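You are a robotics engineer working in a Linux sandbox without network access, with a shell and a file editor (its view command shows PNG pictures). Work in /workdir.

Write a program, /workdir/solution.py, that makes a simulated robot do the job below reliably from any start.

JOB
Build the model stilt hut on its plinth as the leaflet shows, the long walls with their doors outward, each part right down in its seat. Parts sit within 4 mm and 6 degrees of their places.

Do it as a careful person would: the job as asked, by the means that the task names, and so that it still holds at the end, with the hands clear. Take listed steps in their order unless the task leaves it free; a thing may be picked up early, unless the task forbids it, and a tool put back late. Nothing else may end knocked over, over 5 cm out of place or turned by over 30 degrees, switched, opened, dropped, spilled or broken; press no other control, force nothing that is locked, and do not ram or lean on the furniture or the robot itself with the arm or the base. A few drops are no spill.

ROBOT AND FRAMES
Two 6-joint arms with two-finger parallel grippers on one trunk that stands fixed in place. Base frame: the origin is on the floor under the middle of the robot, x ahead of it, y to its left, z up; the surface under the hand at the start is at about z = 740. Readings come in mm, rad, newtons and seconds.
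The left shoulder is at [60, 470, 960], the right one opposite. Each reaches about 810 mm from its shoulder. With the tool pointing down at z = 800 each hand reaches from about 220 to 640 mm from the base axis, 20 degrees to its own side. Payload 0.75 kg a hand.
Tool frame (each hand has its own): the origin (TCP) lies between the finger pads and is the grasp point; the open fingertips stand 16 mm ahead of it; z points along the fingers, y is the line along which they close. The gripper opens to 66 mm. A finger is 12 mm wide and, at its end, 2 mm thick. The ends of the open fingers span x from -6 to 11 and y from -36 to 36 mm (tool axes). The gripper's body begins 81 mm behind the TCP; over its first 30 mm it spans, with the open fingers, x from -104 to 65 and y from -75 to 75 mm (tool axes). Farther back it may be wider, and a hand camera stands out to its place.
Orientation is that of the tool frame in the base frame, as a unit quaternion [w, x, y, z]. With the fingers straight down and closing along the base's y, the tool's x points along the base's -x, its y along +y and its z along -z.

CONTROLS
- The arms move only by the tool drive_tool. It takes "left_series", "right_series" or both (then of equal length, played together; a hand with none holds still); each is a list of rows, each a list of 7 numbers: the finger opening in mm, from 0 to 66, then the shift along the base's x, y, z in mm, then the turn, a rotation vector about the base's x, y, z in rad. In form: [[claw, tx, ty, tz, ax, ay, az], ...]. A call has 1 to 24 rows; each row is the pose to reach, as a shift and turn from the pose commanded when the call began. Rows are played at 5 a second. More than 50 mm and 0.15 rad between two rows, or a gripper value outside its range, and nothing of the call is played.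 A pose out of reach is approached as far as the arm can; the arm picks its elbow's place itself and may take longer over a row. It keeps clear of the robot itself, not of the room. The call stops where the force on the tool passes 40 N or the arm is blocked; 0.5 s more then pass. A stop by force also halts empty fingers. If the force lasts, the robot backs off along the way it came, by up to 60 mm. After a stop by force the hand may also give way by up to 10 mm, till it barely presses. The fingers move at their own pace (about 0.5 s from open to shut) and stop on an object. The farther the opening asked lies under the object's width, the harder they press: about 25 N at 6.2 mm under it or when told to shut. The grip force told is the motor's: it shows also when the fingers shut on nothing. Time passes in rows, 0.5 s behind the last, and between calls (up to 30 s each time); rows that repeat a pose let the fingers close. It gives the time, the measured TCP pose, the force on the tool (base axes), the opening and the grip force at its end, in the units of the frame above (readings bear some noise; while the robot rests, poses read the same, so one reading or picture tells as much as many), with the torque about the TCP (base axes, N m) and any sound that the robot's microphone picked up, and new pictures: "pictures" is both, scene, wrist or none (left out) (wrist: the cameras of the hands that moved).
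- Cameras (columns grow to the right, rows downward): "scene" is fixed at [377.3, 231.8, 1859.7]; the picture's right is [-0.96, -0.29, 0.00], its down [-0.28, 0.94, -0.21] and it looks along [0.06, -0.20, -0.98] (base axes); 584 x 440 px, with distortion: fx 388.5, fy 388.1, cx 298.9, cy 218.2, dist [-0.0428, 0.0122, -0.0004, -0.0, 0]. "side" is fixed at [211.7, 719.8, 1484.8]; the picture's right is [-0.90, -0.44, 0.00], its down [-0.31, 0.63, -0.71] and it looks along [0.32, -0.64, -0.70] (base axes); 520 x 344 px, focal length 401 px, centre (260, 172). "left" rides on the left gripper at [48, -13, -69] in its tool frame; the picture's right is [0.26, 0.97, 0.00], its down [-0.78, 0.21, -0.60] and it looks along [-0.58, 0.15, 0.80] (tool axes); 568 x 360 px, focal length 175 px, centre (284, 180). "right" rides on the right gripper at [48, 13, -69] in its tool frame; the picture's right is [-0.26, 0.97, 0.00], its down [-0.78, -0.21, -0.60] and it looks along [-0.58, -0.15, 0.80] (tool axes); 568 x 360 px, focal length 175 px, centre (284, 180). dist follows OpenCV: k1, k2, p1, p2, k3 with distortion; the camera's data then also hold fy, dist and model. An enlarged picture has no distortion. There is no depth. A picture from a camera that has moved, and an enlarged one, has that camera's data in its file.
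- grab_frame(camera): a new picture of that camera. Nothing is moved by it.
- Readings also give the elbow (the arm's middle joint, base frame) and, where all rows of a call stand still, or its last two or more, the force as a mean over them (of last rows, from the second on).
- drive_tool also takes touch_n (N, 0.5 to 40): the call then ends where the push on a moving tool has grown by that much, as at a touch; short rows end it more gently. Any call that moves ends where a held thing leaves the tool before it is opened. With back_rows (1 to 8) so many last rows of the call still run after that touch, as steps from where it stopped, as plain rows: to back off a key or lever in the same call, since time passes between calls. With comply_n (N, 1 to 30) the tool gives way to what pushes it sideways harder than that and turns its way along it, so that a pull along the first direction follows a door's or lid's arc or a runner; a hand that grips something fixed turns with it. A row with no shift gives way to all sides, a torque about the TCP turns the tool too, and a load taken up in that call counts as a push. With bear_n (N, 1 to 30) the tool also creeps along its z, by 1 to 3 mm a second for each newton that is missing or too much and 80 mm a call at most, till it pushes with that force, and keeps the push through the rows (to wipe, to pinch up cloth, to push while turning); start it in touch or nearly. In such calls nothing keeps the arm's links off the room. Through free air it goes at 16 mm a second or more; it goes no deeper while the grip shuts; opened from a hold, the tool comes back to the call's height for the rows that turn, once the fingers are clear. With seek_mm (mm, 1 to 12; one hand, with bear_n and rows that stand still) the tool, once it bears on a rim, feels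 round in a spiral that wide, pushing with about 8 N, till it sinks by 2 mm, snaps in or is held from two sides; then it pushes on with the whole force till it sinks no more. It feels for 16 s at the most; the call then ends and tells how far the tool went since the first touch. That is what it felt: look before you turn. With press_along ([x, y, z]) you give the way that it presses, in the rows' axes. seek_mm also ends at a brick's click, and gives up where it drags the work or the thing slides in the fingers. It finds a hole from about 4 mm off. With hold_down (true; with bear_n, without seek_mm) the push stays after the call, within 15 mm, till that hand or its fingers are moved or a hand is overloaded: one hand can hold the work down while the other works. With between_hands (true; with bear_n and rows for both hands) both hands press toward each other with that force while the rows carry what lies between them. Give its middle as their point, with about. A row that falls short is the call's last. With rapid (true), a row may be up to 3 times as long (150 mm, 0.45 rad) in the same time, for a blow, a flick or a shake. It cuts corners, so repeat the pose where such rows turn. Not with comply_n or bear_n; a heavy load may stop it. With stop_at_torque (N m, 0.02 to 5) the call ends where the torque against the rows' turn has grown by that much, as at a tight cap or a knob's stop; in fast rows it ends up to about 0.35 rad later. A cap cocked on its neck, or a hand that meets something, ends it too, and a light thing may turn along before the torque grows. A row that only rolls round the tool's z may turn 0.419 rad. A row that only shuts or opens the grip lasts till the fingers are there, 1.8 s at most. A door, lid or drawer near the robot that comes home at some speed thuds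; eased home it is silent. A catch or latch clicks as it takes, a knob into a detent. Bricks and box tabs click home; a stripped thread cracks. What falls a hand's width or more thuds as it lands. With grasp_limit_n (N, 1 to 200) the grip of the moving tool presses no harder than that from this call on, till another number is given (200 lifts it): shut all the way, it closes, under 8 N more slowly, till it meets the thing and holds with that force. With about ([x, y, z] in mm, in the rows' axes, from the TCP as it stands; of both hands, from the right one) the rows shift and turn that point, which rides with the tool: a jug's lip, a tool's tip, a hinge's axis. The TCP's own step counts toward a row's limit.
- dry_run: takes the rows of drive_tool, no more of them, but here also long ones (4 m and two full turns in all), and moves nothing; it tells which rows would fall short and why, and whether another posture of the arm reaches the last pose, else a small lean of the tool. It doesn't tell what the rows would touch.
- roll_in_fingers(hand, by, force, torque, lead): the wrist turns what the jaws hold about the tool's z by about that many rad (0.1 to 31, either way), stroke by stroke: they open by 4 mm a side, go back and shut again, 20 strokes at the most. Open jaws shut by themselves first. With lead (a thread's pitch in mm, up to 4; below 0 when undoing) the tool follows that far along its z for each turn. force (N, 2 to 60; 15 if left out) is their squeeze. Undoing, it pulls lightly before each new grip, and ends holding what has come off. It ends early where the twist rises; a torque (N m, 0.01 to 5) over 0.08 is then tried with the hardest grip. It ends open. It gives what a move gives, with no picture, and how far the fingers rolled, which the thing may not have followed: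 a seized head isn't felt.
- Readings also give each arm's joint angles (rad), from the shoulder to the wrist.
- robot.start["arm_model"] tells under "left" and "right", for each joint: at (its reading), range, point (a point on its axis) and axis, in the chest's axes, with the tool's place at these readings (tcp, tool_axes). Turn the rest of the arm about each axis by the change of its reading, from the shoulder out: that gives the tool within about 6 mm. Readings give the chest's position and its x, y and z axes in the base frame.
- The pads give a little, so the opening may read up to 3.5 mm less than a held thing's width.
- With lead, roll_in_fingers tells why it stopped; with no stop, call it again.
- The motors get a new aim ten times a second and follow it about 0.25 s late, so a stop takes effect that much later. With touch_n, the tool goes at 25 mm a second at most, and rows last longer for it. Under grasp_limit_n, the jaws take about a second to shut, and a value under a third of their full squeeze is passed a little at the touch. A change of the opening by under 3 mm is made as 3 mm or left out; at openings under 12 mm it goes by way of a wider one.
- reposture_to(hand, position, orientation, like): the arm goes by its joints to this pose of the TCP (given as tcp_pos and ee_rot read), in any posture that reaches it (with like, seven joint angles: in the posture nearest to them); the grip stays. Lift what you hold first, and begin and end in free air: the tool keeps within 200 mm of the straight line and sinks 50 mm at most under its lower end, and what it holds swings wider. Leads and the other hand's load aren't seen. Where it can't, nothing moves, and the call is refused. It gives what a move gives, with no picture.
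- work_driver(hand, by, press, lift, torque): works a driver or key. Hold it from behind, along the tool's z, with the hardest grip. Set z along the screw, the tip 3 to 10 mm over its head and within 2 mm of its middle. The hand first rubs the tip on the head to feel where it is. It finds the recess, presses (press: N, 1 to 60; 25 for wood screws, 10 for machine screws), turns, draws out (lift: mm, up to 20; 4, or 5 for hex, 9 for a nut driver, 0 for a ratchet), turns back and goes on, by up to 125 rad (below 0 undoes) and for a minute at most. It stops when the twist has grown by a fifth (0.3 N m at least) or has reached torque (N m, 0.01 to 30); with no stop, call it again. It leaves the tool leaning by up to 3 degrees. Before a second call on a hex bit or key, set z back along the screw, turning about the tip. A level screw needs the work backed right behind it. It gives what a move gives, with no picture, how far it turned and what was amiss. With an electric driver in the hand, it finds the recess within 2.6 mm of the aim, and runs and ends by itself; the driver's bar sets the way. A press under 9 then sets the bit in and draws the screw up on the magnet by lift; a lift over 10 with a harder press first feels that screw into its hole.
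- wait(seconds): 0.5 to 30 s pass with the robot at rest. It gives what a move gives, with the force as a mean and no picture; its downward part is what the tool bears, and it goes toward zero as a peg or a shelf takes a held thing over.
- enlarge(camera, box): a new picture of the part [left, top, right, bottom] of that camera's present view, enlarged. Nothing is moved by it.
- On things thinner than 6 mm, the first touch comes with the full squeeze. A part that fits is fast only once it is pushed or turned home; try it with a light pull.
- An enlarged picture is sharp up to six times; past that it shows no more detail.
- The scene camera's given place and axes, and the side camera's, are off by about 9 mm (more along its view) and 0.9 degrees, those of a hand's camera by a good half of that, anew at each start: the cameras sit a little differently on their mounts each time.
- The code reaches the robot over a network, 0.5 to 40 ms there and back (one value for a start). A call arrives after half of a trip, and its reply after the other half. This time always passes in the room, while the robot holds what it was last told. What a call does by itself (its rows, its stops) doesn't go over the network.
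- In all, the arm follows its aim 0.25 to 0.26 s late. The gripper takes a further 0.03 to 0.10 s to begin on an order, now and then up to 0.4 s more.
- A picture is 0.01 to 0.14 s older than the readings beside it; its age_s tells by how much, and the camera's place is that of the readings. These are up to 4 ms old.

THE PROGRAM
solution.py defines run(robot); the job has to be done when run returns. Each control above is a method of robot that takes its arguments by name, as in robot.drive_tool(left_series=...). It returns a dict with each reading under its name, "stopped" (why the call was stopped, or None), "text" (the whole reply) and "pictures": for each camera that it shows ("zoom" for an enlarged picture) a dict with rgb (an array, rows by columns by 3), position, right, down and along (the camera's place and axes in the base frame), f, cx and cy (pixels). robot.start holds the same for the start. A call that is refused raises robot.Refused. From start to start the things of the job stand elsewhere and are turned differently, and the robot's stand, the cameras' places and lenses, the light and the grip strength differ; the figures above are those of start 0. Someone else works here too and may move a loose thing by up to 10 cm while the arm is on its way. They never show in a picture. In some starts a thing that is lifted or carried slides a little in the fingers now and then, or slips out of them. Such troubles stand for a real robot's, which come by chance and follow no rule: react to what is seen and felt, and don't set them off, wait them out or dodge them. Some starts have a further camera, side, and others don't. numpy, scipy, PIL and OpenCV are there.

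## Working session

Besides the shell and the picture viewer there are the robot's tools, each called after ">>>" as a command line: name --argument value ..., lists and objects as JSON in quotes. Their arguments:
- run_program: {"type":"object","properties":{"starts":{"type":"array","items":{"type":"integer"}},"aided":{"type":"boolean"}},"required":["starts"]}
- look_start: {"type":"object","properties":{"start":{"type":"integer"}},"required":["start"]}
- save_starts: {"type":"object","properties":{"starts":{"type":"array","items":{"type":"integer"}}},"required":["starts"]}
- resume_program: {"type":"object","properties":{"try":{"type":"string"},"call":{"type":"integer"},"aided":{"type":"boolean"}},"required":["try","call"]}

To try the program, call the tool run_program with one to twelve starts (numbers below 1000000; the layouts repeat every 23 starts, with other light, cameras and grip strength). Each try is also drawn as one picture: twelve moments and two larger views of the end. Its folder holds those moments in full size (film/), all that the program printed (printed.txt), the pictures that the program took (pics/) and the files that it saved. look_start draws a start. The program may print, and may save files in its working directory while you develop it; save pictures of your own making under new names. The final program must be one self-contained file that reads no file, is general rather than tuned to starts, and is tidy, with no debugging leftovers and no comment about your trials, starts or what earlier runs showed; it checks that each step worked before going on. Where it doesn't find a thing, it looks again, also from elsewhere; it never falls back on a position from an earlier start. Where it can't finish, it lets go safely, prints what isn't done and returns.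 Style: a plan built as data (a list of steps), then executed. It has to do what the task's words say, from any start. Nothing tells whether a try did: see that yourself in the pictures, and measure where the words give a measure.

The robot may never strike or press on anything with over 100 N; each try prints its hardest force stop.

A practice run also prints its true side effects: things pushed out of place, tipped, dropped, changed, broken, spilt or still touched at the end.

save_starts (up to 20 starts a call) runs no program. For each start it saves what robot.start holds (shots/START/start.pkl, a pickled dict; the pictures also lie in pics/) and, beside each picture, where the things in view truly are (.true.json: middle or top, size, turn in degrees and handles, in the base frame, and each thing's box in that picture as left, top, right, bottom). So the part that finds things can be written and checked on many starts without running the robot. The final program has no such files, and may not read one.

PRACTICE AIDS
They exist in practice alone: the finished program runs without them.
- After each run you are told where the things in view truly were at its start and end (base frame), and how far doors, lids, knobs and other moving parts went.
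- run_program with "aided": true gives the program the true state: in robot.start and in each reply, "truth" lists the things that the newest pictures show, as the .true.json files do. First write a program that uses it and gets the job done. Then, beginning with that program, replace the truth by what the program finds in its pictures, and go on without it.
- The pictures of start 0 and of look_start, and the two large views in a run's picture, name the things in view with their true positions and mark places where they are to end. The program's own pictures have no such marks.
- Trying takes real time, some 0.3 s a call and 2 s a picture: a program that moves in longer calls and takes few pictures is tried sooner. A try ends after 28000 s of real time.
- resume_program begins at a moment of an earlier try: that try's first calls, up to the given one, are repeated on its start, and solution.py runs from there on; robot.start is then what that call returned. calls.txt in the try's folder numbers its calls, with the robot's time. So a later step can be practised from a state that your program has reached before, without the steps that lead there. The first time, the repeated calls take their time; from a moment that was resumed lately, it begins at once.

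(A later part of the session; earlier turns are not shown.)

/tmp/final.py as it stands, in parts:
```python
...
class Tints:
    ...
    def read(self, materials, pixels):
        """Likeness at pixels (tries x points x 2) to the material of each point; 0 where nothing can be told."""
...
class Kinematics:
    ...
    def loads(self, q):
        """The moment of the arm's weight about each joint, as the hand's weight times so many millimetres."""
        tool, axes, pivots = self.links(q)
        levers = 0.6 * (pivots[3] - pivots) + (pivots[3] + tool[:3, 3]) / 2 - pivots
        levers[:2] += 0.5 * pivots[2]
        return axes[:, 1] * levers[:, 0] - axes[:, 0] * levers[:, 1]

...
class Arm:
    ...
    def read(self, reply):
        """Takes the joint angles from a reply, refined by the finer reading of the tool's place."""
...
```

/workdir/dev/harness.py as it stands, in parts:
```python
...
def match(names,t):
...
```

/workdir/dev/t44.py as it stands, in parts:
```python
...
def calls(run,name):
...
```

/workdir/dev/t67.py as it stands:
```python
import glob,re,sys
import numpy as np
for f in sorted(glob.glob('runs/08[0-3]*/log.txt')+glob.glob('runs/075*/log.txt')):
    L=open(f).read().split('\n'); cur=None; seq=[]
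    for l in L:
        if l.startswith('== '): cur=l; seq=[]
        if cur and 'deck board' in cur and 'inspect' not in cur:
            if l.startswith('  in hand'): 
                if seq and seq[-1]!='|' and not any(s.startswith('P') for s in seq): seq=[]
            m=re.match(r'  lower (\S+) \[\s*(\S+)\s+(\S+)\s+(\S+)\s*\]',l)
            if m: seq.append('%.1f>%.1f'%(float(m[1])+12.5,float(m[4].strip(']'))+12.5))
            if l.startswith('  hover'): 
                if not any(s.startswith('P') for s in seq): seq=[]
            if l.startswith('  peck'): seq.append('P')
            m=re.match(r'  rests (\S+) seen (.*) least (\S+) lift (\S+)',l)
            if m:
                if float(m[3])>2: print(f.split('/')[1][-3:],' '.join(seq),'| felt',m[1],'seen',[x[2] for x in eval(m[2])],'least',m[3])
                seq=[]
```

View /workdir/runs/088_start289/film.png

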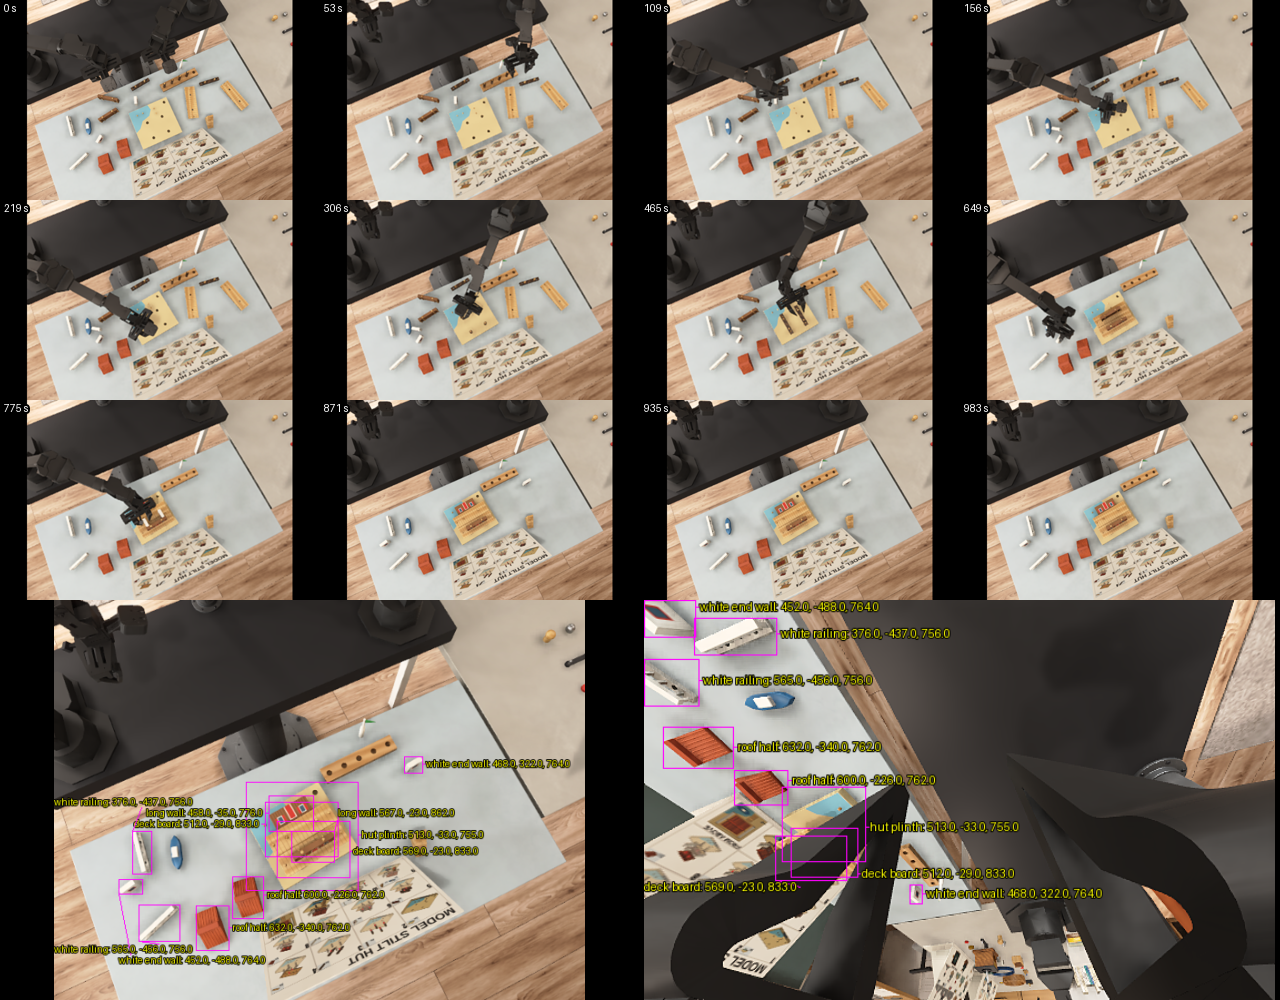

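```bash
cd /workdir; sed -n '905,992p' runs/088_start289/log.txt | grep -v "votes\|alone\|each" | cut -c1-200; python3 - <<'E'
import json
for l in open('/workdir/runs/088_start289/calls.jsonl'):
    n,k,a,r,st=json.loads(l)
    if 697<=n<=706: print(n,k,a.get('right_series'),r.get('right_tcp_pos'),r.get('right_grip_width'),r.get('right_contact_force'))
E
python3 dev/t67.py | tail -0; sed -i "s#glob.glob('runs/08\[0-3\]\*/log.txt')+glob.glob('runs/075\*/log.txt')#glob.glob('runs/%s*/log.txt'%sys.argv[1])#" dev/t67.py; python3 dev/t67.py 088; grep -h -A200 "STEP 13" runs/088*/log.txt | grep -m40 "seated" | head -0
```

```text
STEP 17 art_12_(end) call 656
== left end wall right cost 3.5 tilt 46.0 at [ 0.   -4.37 50.4 ]   t 681.7
  #92 look t807
  look end [  0.87 127.08] vote -0.25 all [  0.89 719.8 ] bias [ 0.23  0.11  0.61  0.   -0.16 -0.08] sd [0.7  0.69 0.05 0.05 0.05 0.31]
  hover 1.69 7.66
  hover 0.25 3.23
  hover 0.51 -0.57
  #93 look t810
  look end [  0.85 144.04] vote -0.09 all [  0.88 637.6 ] bias [ 0.06  0.05  0.75 -0.01 -0.07 -0.02] sd [0.66 0.69 0.05 0.05 0.05 0.3 ]
  hover 0.82 5.04
  hover 1.38 1.28
  lower 5.28 [ 1.87 -1.37  5.69] [ 0.09 -0.46 -0.55] [-1.1  0.2  3.8] None
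  lower 2.28 [ 1.2  -1.54  1.68] [ 0.06 -0.33 -0.55] [-2.3 -0.4  3.4] None
  lower -0.0 [-0.83  0.14 -2.2 ] [ 0.36 -0.25  0.04] [-3.1  0.6  4.9] None
  gripped 13.0 13.9 [ 1.72  0.28  1.26  0.   -0.01  0.  ]
  view [0. 0. 0.] 18
  #94 look t823
  look end [  0.83 211.2 ] vote 0.75 all [  0.78 802.52] bias [ 0.62 -0.75  0.36  0.09 -0.03  0.03] sd [0.09 0.2  0.21 0.49 0.2  0.24]
  in hand [ 0.04  0.67 -0.32  0.52 -0.15  0.62]
  hover 0.5 -1.64
  hover 0.83 0.82
  #95 look t826
  look end [  0.84 219.96] vote 0.81 all [  0.81 838.84] bias [ 0.91 -0.81  0.5   0.07 -0.    0.01] sd [0.07 0.15 0.17 0.39 0.15 0.18]
  in hand [ 0.03  0.68 -0.32  0.51 -0.14  0.7 ]
  hover 0.94 -0.56
  hover 1.37 -0.63
  hover 0.82 -0.71
  hover 0.86 -1.25
  lower 4.95 [0.39 0.34 6.24] [-0.12  0.42  0.15] [6.4 8.6 4.1] None
  lower 1.95 [1.51 0.28 5.75] [-0.09  0.02  0.06] [3.9 6.3 5. ] None
  lower -0.0 [ 3.36 -0.23  2.65] [ 0.08 -0.37  0.17] [10.5 15.3  6.2] None
  lower -1.5 [ 3.71 -0.49  1.33] [ 0.04 -0.3   0.53] [11.2 15.2  6.6] None
  lower -3.0 [ 2.94 -0.63 -0.68] [-0.03 -0.1   0.64] [ 8.8 12.7  5.1] None
  peck [0. 0.] [ 1.07  2.83 42.12] 42.11
  lower 19.11 [ 1.77 -0.61 21.28] [0.01 0.27 0.63] [2.1 1.4 2.8] None
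  lower 16.11 [ 1.68 -0.47 21.29] [0.01 0.27 0.66] [-0.2 -0.1  5.7] None
  lower 13.11 [ 1.92 -0.04 17.15] [0.35 0.15 0.57] [6.6 7.9 5.8] None
  lower 10.11 [ 1.92 -0.13 15.53] [0.44 0.16 0.49] [-1.5 -3.7  5.9] None
  lower 7.11 [ 1.71 -0.22 13.03] [0.41 0.14 0.53] [4.  6.3 5.9] None
  lower 4.11 [-0.97 -0.49  5.2 ] [0.31 1.03 0.42] [-2.3 -3.6  2.7] None
  lower 1.11 [-0.53 -0.18  1.31] [0.11 1.09 0.36] [-10.2 -15.7  -0.1] None
  lower -0.39 [-0.6  -0.31 -0.01] [0.13 1.09 0.34] [2.9 4.1 1.9] None
  #96 look t867
  look end [  0.45 114.32] vote 0.76 all [   0.34 1430.96] bias [ 0.91 -0.81  0.5   0.07 -0.    0.01] sd [0.14 0.46 0.26 0.57 0.24 0.21]
  in hand [ 0.39  0.52 -0.42  0.38 -0.3   0.45]
  rests 20.08 seen [[0.8, -1.2, 20.5], [0.7, -1.2, 19.3]] least 11.81 lift 20.0
! call 703 drive_tool None | right joints allow a turn about the tool's z of: [1.92, -4.014] / heard: thud
  #97 look t882
  look end [  0.95 146.76] vote 0.81 all [   0.48 1210.24] bias [ 0.91 -0.81  0.5   0.07 -0.    0.01] sd [0.37 0.6  0.42 0.38 0.44 0.36]
  seated 0.95 [-0.32 -0.09  0.25  0.44  0.53  0.19]
== suspect front long wall
  #98 look t885
  look wall [  0.18 883.72] vote -0.86 all [  0.89 737.8 ] bias [0. 0. 0. 0. 0. 0.] sd [0.3  0.3  0.33 0.31 0.37 0.3 ]
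  seated 0.0 [0. 0. 0. 0. 0. 0.]
TROUBLE the front long wall has left its seat
697 drive_tool [[0.0, 1.0665569420626753, 0.9613068663779245, -0.5444911681108806, 0.00033946177550765467, -0.006984375441381542, 0.005016426188431812]] [534.6, 10.7, 902.9] 13.0 [-10.2, -15.7, -0.1]
698 drive_tool [[0.0, -0.4022469207075119, -0.812919868972017, -1.981706834548504, -0.0035820729736333805, 0.002198033980709717, -0.0011207065070222538]] [534.5, 10.5, 901.6] 13.0 [2.9, 4.1, 1.9]
699 grab_frame None None None None
700 enlarge None None None None
701 drive_tool [[0.0, -0.47032781682491986, -0.10453235429446295, 0.6552007128119612, -0.0016888587867113448, 0.00389829561773401, 0.00013935098322801772]] [534.3, 10.3, 900.9] 13.0 [2.8, 4.9, 2.5]
702 drive_tool [[30.5, 0.0, 5.684341886080802e-14, 0.0, 4.508610845339597e-17, -7.83475577872617e-17, 1.1406859165093997e-16], [30.5, 0.0, 5.684341886080802e-14, 0.0, 4.508610845339597e-17, -7.83475577872617e-17, 1.1406859165093997e-16]] [534.1, 9.8, 900.5] 29.9 [-5.9, -8.3, -1.3]
703 drive_tool [[30.5, 0.6096126615497042, 0.8935758991958664, 26.81789152819215, 0.027427130166095978, -0.017336761453592236, -0.002505785407795141], [30.5, 0.4555163384596881, 0.7328798427557217, 31.052962825625514, 0.027496004806278364, -0.017190546731725306, -0.0023920491482998674], [30.5, 0.3009492402208025, 0.5722224825415196, 35.2876213670919, 0.027565576187877257, -0.017043154521448785, -0.0022760924816374777], [30.5, 0.14588630415642, 0.41160748456468355, 39.52182960695882, 0.027635846459488383, -0.01689448010719901, -0.0021578067321273704], [30.5, -0.00970114524272958, 0.251041059952513, 43.75554575196588, 0.027706822908803358, -0.016744399300360337, -0.0020370644957128283], [30.5, -0.16584604631736966, 0.09053238773327621, 47.98872307378383, 0.027778518961778912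, -0.016592765269777248, -0.001913716156508883]] [534.1, 9.3, 927.1] 29.9 [3.5, 3.3, -5.9]
704 grab_frame None None None None
705 enlarge None None None None
706 drive_tool [[50.0, -0.4371305023497598, -7.534660921910358, -3.222905417208949, -0.02178279862028519, 0.030560637559934583, 0.015898293741261622], [50.0, -3.300535485418891, -15.376585989538569, -3.5441883602856024, -0.04143075762971944, 0.08246184679048535, 0.0541600342338307], [50.0, -8.877232993682583, -26.578520259096308, -3.073553800004788, -0.06297473931559439, 0.15692499543977284, 0.11677851239711447], [50.0, -15.820713293686254, -37.06312331028698, -1.3897431322689044, -0.07502261811077486, 0.2262549578331768, 0.18512398394283852], [50.0, -21.10995837249004, -43.63912759726219, 0.43914558673111515, -0.07783616421456878, 0.26903502979049077, 0.23353488822413773], [50.0, -23.929776949731604, -46.80151524861719, 1.571370413012687, -0.07770032640402876, 0.28926257837235353, 0.2585126386461279], [50.0, -23.929776949731604, -46.80151524861719, 1.571370413012687, -0.07770032640402876, 0.28926257837235353, 0.2585126386461279]] [510.1, -35.3, 937.1] 50.0 [14.1, 14.4, 0.0]
283 13.0>11.8 P | felt 11.78 seen [11.2, 11.3] least 5.54
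285 14.4>13.3 12.5>13.7 11.0>12.1 P | felt 12.26 seen [12.1, 11.6] least 4.15
288 15.5>10.0 P | felt 10.27 seen [10.5, 9.9] least 8.07
289 14.6>13.8 12.5>13.6 11.0>13.1 P | felt 13.05 seen [12.9, 12.7] least 5.2
290 14.0>17.4 12.5>13.3 11.0>12.1 P | felt 12.34 seen [12.3, 11.6] least 4.18
291 15.7>13.8 12.5>11.9 P | felt 11.88 seen [11.5, 11.9] least 5.01
292 14.5>13.5 12.5>10.3 P | felt 10.36 seen [9.7, 11.2] least 5.78
293 14.6>11.4 P | felt 11.44 seen [11.4, 11.3] least 5.88
294 14.1>13.9 12.5>13.4 11.0>11.4 P | felt 11.46 seen [11.0, 11.1] least 5.11
295 13.2>15.3 11.7>10.9 P | felt 9.97 seen [11.9, 9.9] least 5.39
296 14.4>15.5 12.5>15.6 11.0>15.7 9.5>12.6 P | felt 12.58 seen [13.9, 10.5] least 5.06
297 14.3>13.7 12.5>9.3 P | felt 9.2 seen [9.1, 9.5] least 5.46Exception ignored on flushing sys.stdout:
BrokenPipeError: [Errno 32] Broken pipe
```

```bash
cd /workdir; cat dev/zm.py | head -30; python3 dev/zm.py a.jpg 2 0.9 088_start289 95 96 97; grep -A8 "#96 look" runs/088_start289/log.txt | cut -c1-250
```

```text
"zm.py out cols scale run ids... : montage of the zoom halves of fit overlays"
import sys,glob,cv2,numpy as np
out,cols,k,run=sys.argv[1],int(sys.argv[2]),float(sys.argv[3]),sys.argv[4]; ims=[]
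for a in sys.argv[5:]:
    if not a.rstrip('wb').isdigit(): run=a; continue
    im=cv2.imread(glob.glob('runs/%s*/fits/%03d_*'%(run,int(a.rstrip('wb'))))[0]); h,w=im.shape[:2]
    if w>1000 and 'look' in glob.glob('runs/%s*/fits/%03d_*'%(run,int(a.rstrip('wb'))))[0]: im=im[:360,:568] if a.endswith('w') else im[:,568:]
    im=cv2.resize(im,None,fx=k,fy=k,interpolation=cv2.INTER_CUBIC if k>1 else cv2.INTER_AREA); cv2.putText(im,a,(4,16),0,.55,(255,0,255),2); ims.append(im)
H=max(i.shape[0] for i in ims); W=max(i.shape[1] for i in ims); ims=[np.pad(i,((0,H-i.shape[0]),(0,W-i.shape[1]),(0,0))) for i in ims]
ims+=[0*ims[0]]*(-len(ims)%cols); cv2.imwrite('v/'+out,np.vstack([np.hstack(ims[i:i+cols]) for i in range(0,len(ims),cols)]),[cv2.IMWRITE_JPEG_QUALITY,90])
  #96 look t867
  each [('wall', True, 0.14, 1013)]
  look end [  0.45 114.32] vote 0.76 all [   0.34 1430.96] bias [ 0.91 -0.81  0.5   0.07 -0.    0.01] sd [0.14 0.46 0.26 0.57 0.24 0.21]
  in hand [ 0.39  0.52 -0.42  0.38 -0.3   0.45]
  rests 20.08 seen [[0.8, -1.2, 20.5], [0.7, -1.2, 19.3]] least 11.81 lift 20.0
! call 703 drive_tool None | right joints allow a turn about the tool's z of: [1.92, -4.014] / heard: thud
  alone 0.94 [-0.37 -0.19  0.33  0.53  0.7   0.44]
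  votes end 0.95 0.81 ([0.81, 0.77], 4968)
  #97 look t882
```

View /workdir/v/a.jpg

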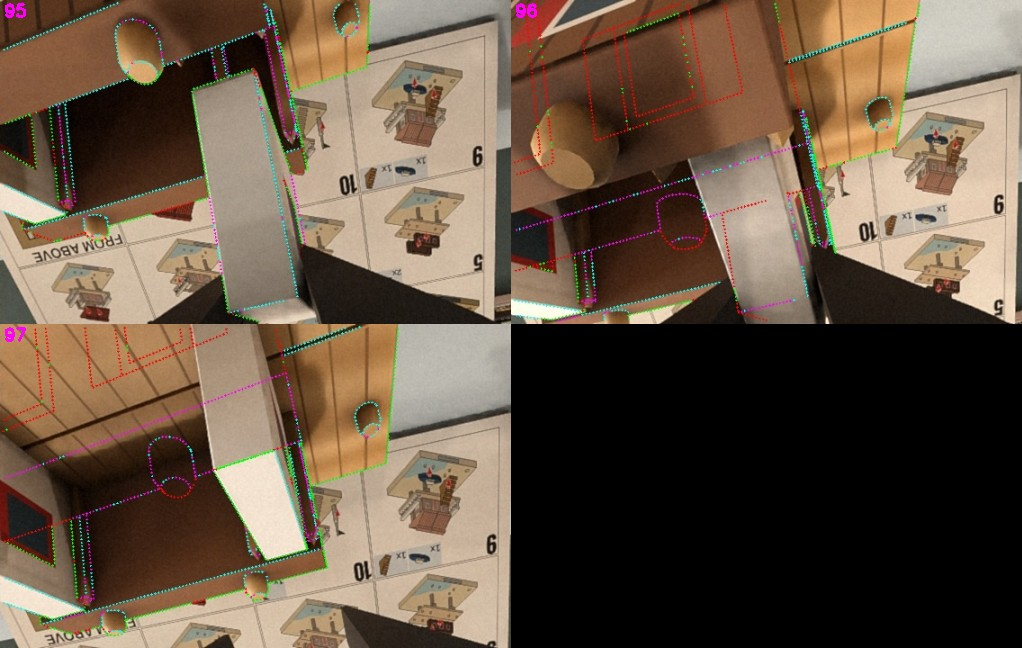

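```bash
cd /workdir; python3 - <<'E'
import json
for l in open('/workdir/runs/088_start289/calls.jsonl'):
    n,k,a,r,st=json.loads(l)
    if 672<=n<=698: print(n,k,len(a.get('right_series',[])),r.get('right_tcp_pos'),r.get('right_contact_force'))
E
cp dev/replay.py solution.py; echo '{"run":"088_start289","from":680,"to":703,"eps":0.5}' > dev/cfg.json
```

```text
672 drive_tool 4 [455.5, -313.6, 810.7] [5.1, 0.4, -7.7]
673 drive_tool 24 [529.0, -141.9, 965.3] [-9.7, -7.8, -3.5]
674 drive_tool 13 [531.7, 11.4, 946.4] [11.8, 17.7, 0.4]
675 grab_frame 0 None None
676 enlarge 0 None None
677 drive_tool 1 [533.4, 10.7, 940.5] [-3.4, -4.1, 1.2]
678 drive_tool 1 [534.1, 11.2, 935.1] [0.9, 2.4, 3.3]
679 drive_tool 1 [534.8, 10.8, 937.6] [-7.9, -11.5, -1.5]
680 grab_frame 0 None None
681 enlarge 0 None None
682 drive_tool 1 [534.9, 10.6, 932.8] [-10.7, -15.2, -0.6]
683 drive_tool 1 [535.2, 10.4, 932.7] [-4.9, -8.6, -0.2]
684 drive_tool 1 [534.9, 11.6, 932.6] [1.0, 2.3, 0.3]
685 drive_tool 1 [533.9, 10.9, 932.1] [-8.3, -12.6, -1.8]
686 drive_tool 1 [534.8, 11.6, 930.4] [6.4, 8.6, 4.1]
687 drive_tool 1 [535.6, 11.4, 929.9] [3.9, 6.3, 5.0]
688 drive_tool 1 [537.2, 10.7, 926.8] [10.5, 15.3, 6.2]
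689 drive_tool 1 [537.6, 10.5, 925.5] [11.2, 15.2, 6.6]
690 drive_tool 1 [537.0, 10.4, 923.5] [8.8, 12.7, 5.1]
691 drive_tool 1 [536.1, 10.4, 922.7] [2.1, 1.4, 2.8]
692 drive_tool 1 [536.0, 10.5, 922.7] [-0.2, -0.1, 5.7]
693 drive_tool 1 [536.2, 10.6, 918.6] [6.6, 7.9, 5.8]
694 drive_tool 1 [536.2, 10.4, 917.0] [-1.5, -3.7, 5.9]
695 drive_tool 1 [536.1, 10.4, 914.5] [4.0, 6.3, 5.9]
696 drive_tool 1 [534.1, 10.2, 906.8] [-2.3, -3.6, 2.7]
697 drive_tool 1 [534.6, 10.7, 902.9] [-10.2, -15.7, -0.1]
698 drive_tool 1 [534.5, 10.5, 901.6] [2.9, 4.1, 1.9]
```

>>> resume_program --try "088_start289" --call 680 --aided true

```text
start 289: the program ran to its end; ended at 727 s after 40 calls; force stops 0; side effects: none; picture: runs/089_start289/film.png
truly, at the start (base frame, mm): hut plinth middle [548.0, -25.0, 755.0], turned -91.0 degrees; dark stilt middle [385.0, 242.0, 782.0], turned -88.0 degrees; dark stilt middle [387.0, 196.0, 782.0], turned -88.0 degrees; dark stilt middle [389.0, 150.0, 782.0], turned -88.0 degrees; dark stilt middle [390.0, 104.0, 782.0], turned -88.0 degrees; dark beam middle [466.0, 344.0, 754.0], turned -7.0 degrees; deck board middle [529.0, 201.0, 747.0], turned -19.0 degrees; long wall middle [327.0, -198.0, 768.0], turned -127.0 degrees; white end wall middle [400.0, -69.0, 764.0], turned -111.0 degrees; roof half middle [600.0, -226.0, 762.0], turned -98.0 degrees; white railing middle [376.0, -437.0, 756.0], turned -95.0 degrees; dark beam middle [319.0, -11.0, 754.0], turned -173.0 degrees; deck board middle [596.0, 433.0, 747.0], turned -167.0 degrees; long wall middle [410.0, -230.0, 768.0], turned -81.0 degrees; white end wall middle [507.0, -317.0, 764.0], turned -144.0 degrees; roof half middle [632.0, -340.0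, 762.0], turned 87.0 degrees
truly, at the end (base frame, mm): hut plinth middle [513.0, -33.0, 755.0], turned -84.0 degrees; dark stilt middle [578.0, 20.0, 784.0], turned -9.0 degrees; dark stilt middle [495.0, 12.0, 784.0], turned -176.0 degrees; dark stilt middle [503.0, -71.0, 784.0], turned -160.0 degrees; dark stilt middle [586.0, -64.0, 784.0], turned -116.0 degrees; dark beam middle [536.0, 16.0, 826.0], turned 96.0 degrees; deck board middle [512.0, -29.0, 833.0], turned -84.0 degrees; long wall middle [503.0, -30.0, 863.0], turned -84.0 degrees; white end wall middle [536.0, 17.0, 858.0], turned 96.0 degrees; roof half middle [600.0, -226.0, 762.0], turned -98.0 degrees; white railing middle [376.0, -437.0, 756.0], turned -95.0 degrees; dark beam middle [545.0, -68.0, 826.0], turned 96.0 degrees; deck board middle [569.0, -23.0, 833.0], turned 96.0 degrees; long wall middle [567.0, -23.0, 862.0], turned 96.0 degrees; white end wall middle [545.0, -67.0, 858.0], turned -84.0 degrees; roof half middle [632.0, -340.0, 762.0], turned 87.0 degrees
-0.9, 0.2, 0.3] 13.0  stild1 [0.0, 0.0, 1.0, 1.0]; stild2 [-1.0, -1.0, 0.0, 1.0]; stild4 [0.0, 1.0, 1.0, 1.0]; beamd1 [-1.0, 0.0, 1.0, 0.0]; board1 [-1.0, -1.0, 0.0, 0.0]; walll1 [-1.0, 0.0, 0.0, 0.0]; wallw1 [-1.0, 0.0, -1.0, 3.0]; beamd2 [-1.0, 0.0, 1.0, 0.0]; board2 [-1.0, 0.0, 1.0, 0.0]; walll2 [-1.0, 0.0, 1.0, 0.0]
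690 [536.8, 10.6, 925.7] [-0.2, 0.2, 2.2] 13.0  wallw1 [0.0, 0.0, 0.0, 1.0]
691 [536.8, 10.6, 925.7] [0.7, 0.2, 3.0] 13.0  stild1 [0.0, 0.0, 0.0, 1.0]; board2 [0.0, 1.0, 0.0, 0.0]
692 [537.2, 9.9, 922.6] [1.2, -0.6, -0.1] 13.0  stild1 [0.0, 0.0, 0.0, -1.0]; stild2 [0.0, 0.0, 1.0, 0.0]; stild4 [0.0, -1.0, -1.0, -1.0]; walll1 [-2.0, -1.0, 1.0, 5.0]; wallw1 [-1.0, -1.0, -2.0, 7.0]; beamd2 [1.0, 0.0, -1.0, 0.0]; board2 [0.0, -1.0, 0.0, 0.0]; walll2 [0.0, -1.0, 0.0, 0.0]; wallw2 [0.0, -1.0, 0.0, 0.0]
693 [537.2, 10.4, 918.1] [1.0, -0.2, -0.5] 13.3  stild4 [0.0, 1.0, 0.0, 0.0]; walll1 [-2.0, 0.0, 0.0, 4.0]; wallw1 [-2.0, 1.0, -3.0, 8.0]; board2 [0.0, 1.0, 0.0, 0.0]; walll2 [0.0, 1.0, 0.0, 0.0]; wallw2 [0.0, 1.0, 0.0, 0.0]
694 [536.3, 10.6, 916.1] [0.1, 0.2, -0.9] 13.0  stild1 [0.0, 1.0, 0.0, 0.0]; stild2 [1.0, 1.0, -1.0, -1.0]; stild3 [0.0, 0.0, 0.0, -1.0]; beamd1 [1.0, 1.0, 0.0, 0.0]; board1 [1.0, 1.0, 0.0, 0.0]; walll1 [-1.0, 1.0, 0.0, 3.0]; wallw1 [-1.0, 0.0, -1.0, 3.0]; board2 [1.0, 0.0, -1.0, 0.0]; walll2 [1.0, 0.0, -1.0, 0.0]; wallw2 [1.0, 0.0, 0.0, 0.0]
695 [536.3, 10.5, 915.9] [0.2, 0.1, 1.4] 13.0  stild1 [1.0, -1.0, -1.0, -1.0]; stild3 [1.0, 0.0, 0.0, 0.0]; stild4 [0.0, -1.0, 0.0, 0.0]; beamd1 [0.0, 0.0, -1.0, 0.0]; board1 [1.0, 0.0, 0.0, 0.0]; walll1 [0.0, 0.0, 0.0, 2.0]; wallw1 [0.0, 0.0, -1.0, 0.0]; beamd2 [1.0, 0.0, 0.0, 0.0]; walll2 [1.0, 0.0, 0.0, 0.0]
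696 [536.4, 10.0, 909.9] [2.3, -0.2, 3.1] 13.0  stild2 [0.0, 0.0, 0.0, -1.0]; beamd1 [1.0, 0.0, 0.0, 0.0]; walll1 [-2.0, 0.0, 1.0, 3.0]; wallw1 [-1.0, -1.0, -6.0, 4.0]; board2 [1.0, 0.0, 0.0, 0.0]
697 [536.2, 10.4, 905.9] [1.6, -0.3, 3.0] 13.0  walll1 [-1.0, 0.0, 0.0, 2.0]; wallw1 [0.0, 0.0, -3.0, 0.0]
698 [535.7, 9.5, 903.2] [1.2, -1.0, 1.6] 13.0  walll1 [-1.0, -1.0, -1.0, 2.0]; wallw1 [0.0, 0.0, -3.0, 0.0]; board2 [-1.0, 0.0, 0.0, 0.0]
701 [535.3, 9.6, 901.5] [1.0, -0.7, 0.6] 13.0  walll1 [0.0, 0.0, 0.0, 2.0]; wallw1 [-1.0, 0.0, -1.0, 1.0]; board2 [1.0, 0.0, 0.0, 0.0]
702 [533.8, 9.0, 899.1] [-0.3, -0.8, -1.4] 29.9  stild1 [0.0, 0.0, 0.0, -1.0]; stild2 [1.0, 0.0, 0.0, 0.0]; stild3 [0.0, 1.0, 0.0, 0.0]; wallw1 [7.0, 2.0, -26.0, -35.0]
703 [534.3, 8.9, 927.3] [0.2, -0.4, 0.2] 29.9
```

```bash
cd /workdir; head -9 runs/089_start289/printed.txt | cut -c1-330; cat > dev/t68.py <<'E'
"end wall insertions: lateral drift while passing the mouth, and what the look after says"
import glob,re,sys
import numpy as np
rows=[]
for f in sorted(sum((glob.glob('runs/%s*/log.txt'%a) for a in sys.argv[1:]),[])):
    L=open(f).read().split('\n'); cur=None; seq=[]; pk=[]
    for i,l in enumerate(L):
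        if l.startswith('== '): cur=l; seq=[]; pk=[]; last=None
        if cur and 'end wall' in cur and ' cost ' in cur:
            m=re.match(r'  lower (\S+) \[\s*(\S+)\s+(\S+)\s+(\S+?)\s*\]',l)
            if m: seq.append([float(x) for x in m.groups()])
            if l.startswith('  hover') : seq=[]
            if l.startswith('  peck'): pk.append((np.array(seq),l)); seq=[]
            m=re.match(r'  look end \[\s*(\S+)\s+(\S+?)\s*\] vote \S+ all \[\s*(\S+)',l)
            if m: before,last=last,(float(m[1]),float(m[3]))
            m=re.match(r'  in hand \[(.*)\]',l)
            if m: ih=np.array(m[1].split(),float)
            m=re.match(r'  rests (\S+) seen (.*) least (\S+) lift (\S+)',l)
            if m:
                d=max((np.hypot(s[:,1],s[:,2]).max() for s,_ in pk if len(s)),default=0)
                rows.append((f.split('/')[1],len(pk),round(d,1),before,last,np.abs(ih[3:]).max().round(1),m[1],cur.split('tilt')[1][:5])); pk=[]
print(len(rows),np.percentile([r[2] for r in rows],[50,75,90,97]))
for r in rows:
    if r[1]>1 or r[2]>2.3 or r[4][0]<0.65 or r[4][1]<r[3][1]-0.12 or r[5]>4: print(r)
E
python3 dev/t68.py 075 080 081 083 088
```

```text
682 [534.7, 10.9, 934.7] [-0.2, 0.3, 1.9] 13.0  
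683 [534.7, 10.5, 934.6] [-0.5, 0.1, 1.9] 13.0  
684 [535.3, 11.7, 936.5] [0.4, 0.1, 3.9] 13.0  wallw1 [0.0, 1.0, 2.0, 0.0]
685 [534.4, 12.2, 936.1] [0.5, 1.3, 4.0] 13.0  wallw1 [-1.0, 1.0, 0.0, 0.0]
686 [534.7, 11.5, 930.8] [-0.1, -0.1, 0.4] 13.0  stild2 [1.0, 0.0, 0.0, 0.0]; stild4 [0.0, -1.0, 0.0, 0.0]; walll1 [1.0, 0.0, 0.0, 1.0]; wallw1 [0.0, -1.0, -5.0, 0.0]; beamd2 [1.0, 0.0, 0.0, 0.0]
687 [534.8, 11.5, 930.9] [-0.8, 0.1, 1.0] 13.0  walll1 [0.0, 0.0, 0.0, 1.0]; wallw1 [1.0, 0.0, 0.0, 0.0]
688 [536.7, 10.8, 927.3] [-0.5, 0.1, 0.5] 13.0  stild1 [-1.0, 0.0, 0.0, 1.0]; stild2 [-1.0, 0.0, 0.0, 1.0]; stild3 [0.0, -1.0, 0.0, 1.0]; beamd1 [-1.0, -1.0, 0.0, 0.0]; board1 [-1.0, 0.0, 0.0, 0.0]; walll1 [-2.0, -1.0, 0.0, -2.0]; wallw1 [0.0, -1.0, -3.0, 7.0]; beamd2 [-1.0, 0.0, 0.0, 0.0]; board2 [-1.0, -1.0, 0.0, 0.0]; walll2 
689 [536.7, 10.7, 925.8] [-0.9, 0.2, 0.3] 13.0  stild1 [0.0, 0.0, 1.0, 1.0]; stild2 [-1.0, -1.0, 0.0, 1.0]; stild4 [0.0, 1.0, 1.0, 1.0]; beamd1 [-1.0, 0.0, 1.0, 0.0]; board1 [-1.0, -1.0, 0.0, 0.0]; walll1 [-1.0, 0.0, 0.0, 0.0]; wallw1 [-1.0, 0.0, -1.0, 3.0]; beamd2 [-1.0, 0.0, 1.0, 0.0]; board2 [-1.0, 0.0, 1.0, 0.0]; walll2 [-1.
690 [536.8, 10.6, 925.7] [-0.2, 0.2, 2.2] 13.0  wallw1 [0.0, 0.0, 0.0, 1.0]
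129 [1.2   1.6   1.92  2.316]
('075_start184', 4, np.float64(1.2), (0.97, 0.86), (0.99, 0.82), np.float64(0.6), '22.67', ' 57.0')
('075_start186', 5, np.float64(2.9), (0.92, 0.76), (0.92, 0.85), np.float64(0.5), '20.36', ' 32.0')
('075_start187', 1, np.float64(2.1), (0.87, 0.87), (0.89, 0.46), np.float64(0.9), '18.8', ' 40.0')
('075_start197', 4, np.float64(1.3), (0.86, 0.8), (0.89, 0.8), np.float64(1.0), '19.38', ' 46.0')
('080_start210', 1, np.float64(2.7), (0.94, 0.88), (0.98, 0.88), np.float64(0.7), '20.28', ' 12.0')
('080_start212', 2, np.float64(1.7), (0.89, 0.78), (0.89, 0.88), np.float64(1.4), '19.89', ' 32.0')
('080_start216', 2, np.float64(1.2), (0.99, 0.88), (0.99, 0.86), np.float64(0.4), '17.87', ' 32.0')
('080_start221', 4, np.float64(1.4), (0.7, 0.81), (0.76, 0.81), np.float64(0.8), '52.84', ' 32.0')
('080_start221', 1, np.float64(1.2), (0.8, 0.8), (0.79, 0.54), np.float64(1.1), '20.23', ' 32.0')
('080_start223', 2, np.float64(1.4), (0.97, 0.84), (0.99, 0.82), np.float64(0.7), '18.75', ' 32.0')
('081_start230', 2, np.float64(1.9), (0.98, 0.86), (0.97, 0.79), np.float64(0.5), '18.99', ' 57.0')
('081_start236', 4, np.float64(2.4), (0.91, 0.9), (0.8, 0.89), np.float64(1.1), '15.12', ' 23.0')
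('081_start236', 2, np.float64(0.8), (0.97, 0.85), (0.95, 0.81), np.float64(0.7), '19.96', ' 57.0')
('081_start251', 2, np.float64(1.7), (0.88, 0.85), (0.87, 0.79), np.float64(0.9), '19.81', ' 32.0')
('083_start263', 2, np.float64(1.1), (0.98, 0.83), (0.99, 0.79), np.float64(0.6), '18.41', ' 32.0')
('083_start267', 2, np.float64(1.5), (0.82, 0.92), (0.92, 0.91), np.float64(0.9), '19.55', ' 12.0')
('083_start270', 2, np.float64(1.5), (0.94, 0.92), (0.98, 0.87), np.float64(1.5), '17.48', ' 51.0')
('083_start275', 2, np.float64(1.2), (0.88, 0.86), (0.91, 0.88), np.float64(0.7), '21.91', ' 40.0')
('088_start289', 1, np.float64(3.7), (0.84, 0.81), (0.45, 0.34), np.float64(0.4), '20.08', ' 46.0')
('088_start293', 2, np.float64(1.1), (0.94, 0.88), (0.98, 0.88), np.float64(0.4), '21.35', ' 51.0')
('088_start296', 2, np.float64(1.4), (0.95, 0.88), (0.98, 0.85), np.float64(0.5), '20.56', ' 40.0')
```

```bash
cd /workdir; cat dev/m4_vision.py; cat dev/tracing.py
```

```text
from m2_solid import *
# ---------------------------------------------------------------- fitting shapes to pictures

DARK_LEVEL = 20.0
PALETTE = np.array(list(COLOURS.values()), float)


class Shot:
    """A picture without distortion and the frame of the camera that took it."""

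    def __init__(self, picture, frame):
        self.frame, self.rgb = frame, picture["rgb"]
        self.f, self.centre = picture["f"], np.array([picture["cx"], picture["cy"]]) - 0.5
        self.size = np.array(self.rgb.shape[1::-1])
        self.slopes = {}

    def pixels(self, points):
        """Pixels of points given in the camera's own axes."""
        return self.centre + self.f * points[..., :2] / np.maximum(points[..., 2:], 1e-3)

    def project(self, points):
        return self.pixels(apply(inverse(self.frame.world), points))

    def rays(self, pixels):
        return np.c_[(pixels - self.centre) / self.f, np.ones(len(pixels))]

    def on_level(self, pixels, z):
        camera = self.frame.world
        rays = self.rays(np.atleast_2d(pixels)) @ camera[:3, :3].T
        return camera[:3, 3] + rays * ((z - camera[2, 3]) / rays[:, 2])[:, None]

    def holds(self, pixels, margin=0.0):
        return ((pixels >= margin) & (pixels <= self.size - 1 - margin)).all(-1)

    def slope(self, blur):
        """The change of tone along the columns and along the rows, and the brightness."""
        if blur not in self.slopes:
            soft = cv2.GaussianBlur(self.rgb.astype(np.float32), (0, 0), blur) + DARK_LEVEL
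            gain = (1.2 + 2.0 * blur) / 8
            self.slopes[blur] = [cv2.Sobel(soft, -1, dx, 1 - dx, scale=gain) / soft for dx in (1, 0)]
            self.slopes[blur].append(cv2.cvtColor(soft, cv2.COLOR_RGB2GRAY))
        return self.slopes[blur]


def look_up(image, pixels):
    grid = pixels.astype(np.float32)
    return cv2.remap(image, grid[..., 0], grid[..., 1], cv2.INTER_LINEAR, borderMode=cv2.BORDER_CONSTANT)


class Hits:
    """What the rays through some pixels meet first."""

    def __init__(self, shot, bodies, pixels):
        count, camera = len(pixels), shot.frame.world
        rays = shot.rays(pixels)
        heading = unit(rays)
        self.depth, self.normal = np.full(count, np.inf), np.zeros((count, 3))
        self.body, self.solid, self.material = (np.full(count, UNKNOWN) for _ in range(3))
        self.round, self.drawn = np.zeros(count, bool), np.ones(count, bool)
        for b, body in enumerate(bodies):
            world = body.world
            eye = inverse(world) @ camera
            near = self.toward(heading @ eye[:3, :3].T, eye[:3, 3], body.shape)
            if not len(near):
                continue
            local = rays[near] @ eye[:3, :3].T
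            local_heading = unit(local)
            for s, solid in enumerate(body.shape.solids):
                some = self.toward(local_heading, eye[:3, 3], solid)
                if not len(some):
                    continue
                rate = local[some] @ solid.normals.T
                at = (solid.offsets - solid.normals @ eye[:3, 3]) / np.where(abs(rate) < 1e-12, 1e-12, rate)
                entries = np.where(rate < 0, at, -np.inf)
                face, entry = entries.argmax(1), entries.max(1)
                hit = (entry > 0) & (entry < np.where(rate >= 0, at, np.inf).min(1)) & (entry < self.depth[near[some]])
                rows = near[some[hit]]
                self.depth[rows], self.body[rows], self.solid[rows] = entry[hit], b, s
                self.material[rows], self.round[rows], self.drawn[rows] = solid.material, solid.round, bool(solid.edges)
                self.normal[rows] = solid.normals[face[hit]] @ world[:3, :3].T
        light = 0.63 + 0.37 * self.normal[:, 2]
        self.tone = np.log(PALETTE[self.material] * light[:, None] + DARK_LEVEL)

    @staticmethod
    def toward(heading, eye, thing):
        way = thing.middle - eye
        clear = way @ way - thing.radius ** 2
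        return np.flatnonzero(heading @ way > math.sqrt(clear)) if clear > 0 else np.arange(len(heading))


class Outline:
    """Points on the visible edges of some bodies, with the change of tone expected across each."""

    def __init__(self, shot, bodies, others=(), spacing=4.0):
        self.shot, self.bodies = shot, list(bodies)
        camera = shot.frame.world
        columns = [self.sample(b, body, camera, spacing) for b, body in enumerate(self.bodies) if body.shape.drawn]
        body, solid, piece, along, local, seen, across = (np.concatenate(c) for c in zip(*columns))
        pixel, count = shot.pixels(seen), len(body)
        hits = Hits(shot, self.bodies + [o for o in others if o not in self.bodies],
                    np.vstack([pixel - 1.5 * across, pixel + 1.5 * across]))
        a, b = slice(0, count), slice(count, None)
        slack = 0.6 + 8 * seen[:, 2] / shot.f
        own = [(hits.body[i] == body) & (hits.solid[i] == solid) for i in (a, b)]
        hidden = [~mine & (hits.depth[i] < seen[:, 2] - slack) for mine, i in zip(own, (a, b))]
        alike = hits.material[a] == hits.material[b]
        flush = ((hits.normal[a] * hits.normal[b]).sum(1) > 0.9) & alike
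        keep = (own[0] | own[1]) & ~hidden[0] & ~hidden[1] & ~flush & hits.drawn[a] & hits.drawn[b]
        known = (hits.material[a] != UNKNOWN) & (hits.material[b] != UNKNOWN)
        change = hits.tone[b] - hits.tone[a]
        colour = np.log(PALETTE[hits.material[b]] / PALETTE[hits.material[a]])
        contrast = np.maximum(3 * np.linalg.norm(colour - colour.mean(1, keepdims=True), axis=1),
                              np.minimum(np.linalg.norm(change, axis=1), np.linalg.norm(colour, axis=1)))
        signed = known & ~alike & (contrast > 0.7)
        keep &= ~(known & (np.maximum(PALETTE[hits.material[a], 0], PALETTE[hits.material[b], 0]) < 80) & (hits.body[a] != hits.body[b]))
        self.body, self.piece, self.along, self.local = body[keep], piece[keep], along[keep], local[keep]
        self.seen, self.pixel, self.across = seen[keep], pixel[keep], across[keep]
        self.change, self.signed = change[keep], signed[keep]
        self.weight = np.where(signed, 1.0, np.where(alike, 0.4, 0.6))[keep]

    def sample(self, index, body, camera, spacing):
        shape, shot = body.shape, self.shot
        view = inverse(camera) @ body.world
        way = inverse(view)[:3, 3] - shape.start
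        left, right = (way * shape.left).sum(1) > 0, (way * shape.right).sum(1) > 0
        pieces = np.flatnonzero(np.where(shape.soft, left != right, left | right))
        first, last = apply(view, shape.start[pieces]), apply(view, shape.start[pieces] + shape.step[pieces])
        p, q = shot.pixels(first), shot.pixels(last)
        inside = (first[:, 2] > 8) & (last[:, 2] > 8) & (shot.holds(p) | shot.holds(q))
        pieces, run = pieces[inside], (q - p)[inside]
        length = np.linalg.norm(run, axis=1)
        ends = np.cumsum(length)
        marks = np.arange(spacing / 2, ends[-1] if len(ends) else 0, spacing)
        which = np.searchsorted(ends, marks)
        along = 1 - (ends[which] - marks) / length[which]
        piece = pieces[which]
        local = shape.start[piece] + along[:, None] * shape.step[piece]
        seen = apply(view, local)
        across = unit(run[which])[:, ::-1] * (1, -1)
        keep = shot.holds(shot.pixels(seen), 3)
        return [c[keep] for c in (np.full(len(piece), index), shape.owner[piece], piece, along, local, seen, across)]

    def motion(self, free):
        """How each point moves in the picture with the twists of the free frames: points x 2 x twists."""
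        camera, count = self.shot.frame.world, len(self.body)
        x, y, z = self.seen.T
        lens = self.shot.f / z[:, None, None] * np.stack([np.c_[np.ones(count), np.zeros(count), -x / z],
                                                          np.c_[np.zeros(count), np.ones(count), -y / z]], 1)
        out = np.zeros((count, 2, 6 * len(free)))
        for i, frame in enumerate(free):
            sign = np.array([int(b.rides_on(frame)) - int(self.shot.frame.rides_on(frame)) for b in self.bodies])
            rows = np.flatnonzero(sign[self.body])
            if len(rows):
                view = inverse(frame.world) @ camera
                shift = sign[self.body[rows], None, None] * lens[rows] @ view[:3, :3].T
                out[rows, :, 6 * i:6 * i + 3] = shift
                out[rows, :, 6 * i + 3:6 * i + 6] = np.cross(apply(view, self.seen[rows])[:, None], shift)
        return out

    def response(self, pixels, blur, rows=slice(None)):
        """How much the picture at these pixels (points x tries x 2) looks like each point's edge."""
        by_column, by_row, _ = self.shot.slope(blur)
        across = self.across[rows, None].astype(np.float32)
        step = look_up(by_column, pixels), look_up(by_row, pixels)
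        change = step[0] * across[..., :1] + step[1] * across[..., 1:]
        askew = step[0] * across[..., 1:] - step[1] * across[..., :1]
        size2 = np.einsum("ijk,ijk->ij", change, change) + 1e-9
        size = np.sqrt(size2) * (size2 / (size2 + np.einsum("ijk,ijk->ij", askew, askew))) ** 2
        stress = lambda c: c - 0.6 * c.mean(-1, keepdims=True)
        stressed = stress(change)
        match = np.einsum("ijk,ik->ij", stressed, unit(stress(self.change[rows])).astype(np.float32))
        match /= np.sqrt(np.einsum("ijk,ijk->ij", stressed, stressed)) + 1e-9
        return size * np.where(self.signed[rows, None], np.clip(0.35 + 0.75 * match, 0, 1) ** 2, 1.0)

    def find_edges(self, reach):
        """Notes the likeliest edges across each point, within reach pixels."""
        offsets = np.arange(-reach - 1, reach + 2, dtype=float)
        self.offset, self.strength = np.zeros((len(self.body), 3)), np.zeros((len(self.body), 3))
        if not len(self.body):
            return
        pixels = self.pixel[:, None] + offsets[:, None] * self.across[:, None]
        relative = self.response(pixels, 0.9)
        step = relative * look_up(self.shot.slope(0.9)[2], pixels)
        before, at, after = step[:, :-2], step[:, 1:-1], step[:, 2:]
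        peaks = np.where((at > before) & (at >= after), relative[:, 1:-1], 0)
        best = np.argsort(-peaks, axis=1)[:, :3]
        before, at, after, peaks = (np.take_along_axis(v, best, 1) for v in (before, at, after, peaks))
        between = 0.5 * (after - before) / (2 * at - before - after + 1e-9)
        self.offset = offsets[1:-1][best] + np.clip(between, -0.5, 0.5)
        self.strength = saturate(peaks) * np.sqrt(peaks / (peaks[:, :1] + 1e-9))


def saturate(response):
    return response ** 2 / (response ** 2 + 0.1 ** 2)


class Fit:
    """Moves the free frames (frame: covariance of its present pose) till the bodies' edges lie on the pictures'."""

    NOISE = 2.5

    def __init__(self, views, free, others=(), spacing=4.0):
        self.views, self.others, self.spacing = views, list(others), spacing
        self.free = list(free)
        self.origin = [f.local.copy() for f in self.free]
        self.prior = np.zeros((6 * len(free),) * 2)
        for i, frame in enumerate(self.free):
            self.prior[6 * i:6 * i + 6, 6 * i:6 * i + 6] = np.linalg.inv(free[frame])
        self.information, self.outlines = self.prior, []

    def moved(self):
        return np.concatenate([twist_between(o, f.local) for o, f in zip(self.origin, self.free)] + [[]])

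    def move(self, twists):
        for frame, twist in zip(self.free, twists.reshape(-1, 6)):
            frame.local = frame.local @ nudge(twist)

    def trace(self, spacing):
        outlines = [Outline(shot, bodies, self.others, spacing) for shot, bodies in self.views]
        return [o for o in outlines if len(o.body)]

    def search(self, blurs=(6.0, 3.0), tries=700, points=260):
        """Tries many poses drawn from the prior, drawing nearer to the best ones."""
        random = np.random.default_rng(0)
        outlines = self.trace(2 * self.spacing)
        total = sum(len(o.body) for o in outlines)
        if total < 10:
            return self
        rows = [np.flatnonzero(random.random(len(o.body)) < points * o.weight / (0.7 * total)) for o in outlines]
        sets = [(o, r, o.motion(self.free)[r]) for o, r in zip(outlines, rows) if len(r)]
        root, moved = np.linalg.cholesky(np.linalg.inv(self.prior)), self.moved()
        mean, cover = np.linalg.solve(root, moved), np.eye(len(root))
        for blur in np.repeat(blurs, 3):
            draws = random.multivariate_normal(mean, cover, tries, method="cholesky")
            draws[0] = mean
            twists = draws @ root.T - moved
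            score = -0.002 * points * np.square(draws).sum(1)
            for o, r, motion in sets:
                pixels = o.pixel[r, None] + (motion @ twists.T).transpose(0, 2, 1)
                response = o.response(pixels, float(blur), r)
                score += o.weight[r] @ (response / (response + 0.25))
            best = draws[np.argsort(-score)[:tries // 20]]
            mean, cover = best[:tries // 100].mean(0), 0.85 * np.cov(best.T) + 0.15 * cover
        self.move(root @ mean - moved)
        return self

    def settle(self, reaches=(10, 4)):
        """Pulls the edges onto the nearest like edges of the pictures, ever more choosily."""
        for reach in reaches:
            self.outlines = self.trace(self.spacing)
            if not self.outlines:
                break
            for o in self.outlines:
                o.find_edges(reach)
            slope = np.vstack([np.einsum("ij,ijk->ik", o.across, o.motion(self.free)) for o in self.outlines])
            offset, strength, weight = (np.concatenate([getattr(o, a) for o in self.outlines])
                                        for a in ("offset", "strength", "weight"))
            moved, twists = self.moved(), np.zeros(slope.shape[1])
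            for width in np.geomspace(max(reach / 2, 1.0), max(reach / 8, 0.9), 9):
                error = offset - (slope @ twists)[:, None]
                belief = strength * np.exp(-0.5 * (error / width) ** 2)
                belief *= (weight / (belief.sum(1) + 0.15) / self.NOISE ** 2)[:, None]
                self.information = self.prior + slope.T @ (slope * belief.sum(1)[:, None])
                twists = np.linalg.solve(self.information, slope.T @ (belief * offset).sum(1) - self.prior @ moved)
            self.move(twists)
            error = offset - (slope @ twists)[:, None]
            found = np.minimum(1, 1.25 * (strength * np.exp(-0.5 * (error / 1.3) ** 2)).max(1))
            for o, part in zip(self.outlines, np.split(found, np.cumsum([len(o.body) for o in self.outlines]))):
                o.found = part
        return self

    def support(self, *bodies):
        """The share of these bodies' edges that the pictures show, and the number of points behind it."""
        found = total = 0.0
        for o in self.outlines:
            weight = o.weight ** 2 * np.array([b in bodies for b in o.bodies])[o.body]
            found, total = found + weight @ o.found, total + weight.sum()
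        return found / (total + 1e-9), total

    def covariance(self, frame):
        i = 6 * self.free.index(frame)
        return np.linalg.inv(self.information)[i:i + 6, i:i + 6]

    def evidence(self, frame, floor):
        """The pose of a free frame and its covariance as the pictures alone give them, no surer than the floor."""
        i = 6 * self.free.index(frame)
        both, prior = np.linalg.inv(self.covariance(frame)), self.prior[i:i + 6, i:i + 6]
        covariance = np.linalg.inv(both - 0.999 * prior)
        return frame.local @ nudge(covariance @ prior @ self.moved()[i:i + 6] * 0.999), covariance + floor
import numpy as np, cv2, os, time
np.set_printoptions(suppress=True,precision=2,linewidth=200)
_out=None; count=[0]; T0=time.time(); quiet=[False]
def note(*a):
    global _out
    if quiet[0]: print(*a); return
    if _out is None: _out=open('log.txt','w')
    print(*[round(float(x),2) if isinstance(x,(float,np.floating)) else x for x in a],file=_out,flush=True)
def draw(o,k):
    im=cv2.resize(o.shot.rgb,None,fx=k,fy=k,interpolation=cv2.INTER_CUBIC).copy()
    for p,f,s in zip(o.pixel,getattr(o,'found',np.ones(len(o.body))),o.signed):
        c=((0,255,0) if s else (0,255,255)) if f>.5 else ((255,0,0) if s else (255,0,255)); q=(p+.5)*k-.5
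        cv2.circle(im,(int(round(q[0]*8)),int(round(q[1]*8))),6,c,-1,shift=3)
    return im
def show(name,fit):
    os.makedirs('fits',exist_ok=True); count[0]+=1
    ims=[draw(o,1) for o in fit.outlines]
    if not ims: return
    h=max(i.shape[0] for i in ims); im=np.hstack([np.pad(i,((0,h-i.shape[0]),(0,0),(0,0))) for i in ims])
    cv2.imwrite('fits/%03d_%s.jpg'%(count[0],name),im[...,::-1],[cv2.IMWRITE_JPEG_QUALITY,92]); note('  #%d %s t%d'%(count[0],name,time.time()-T0))
```

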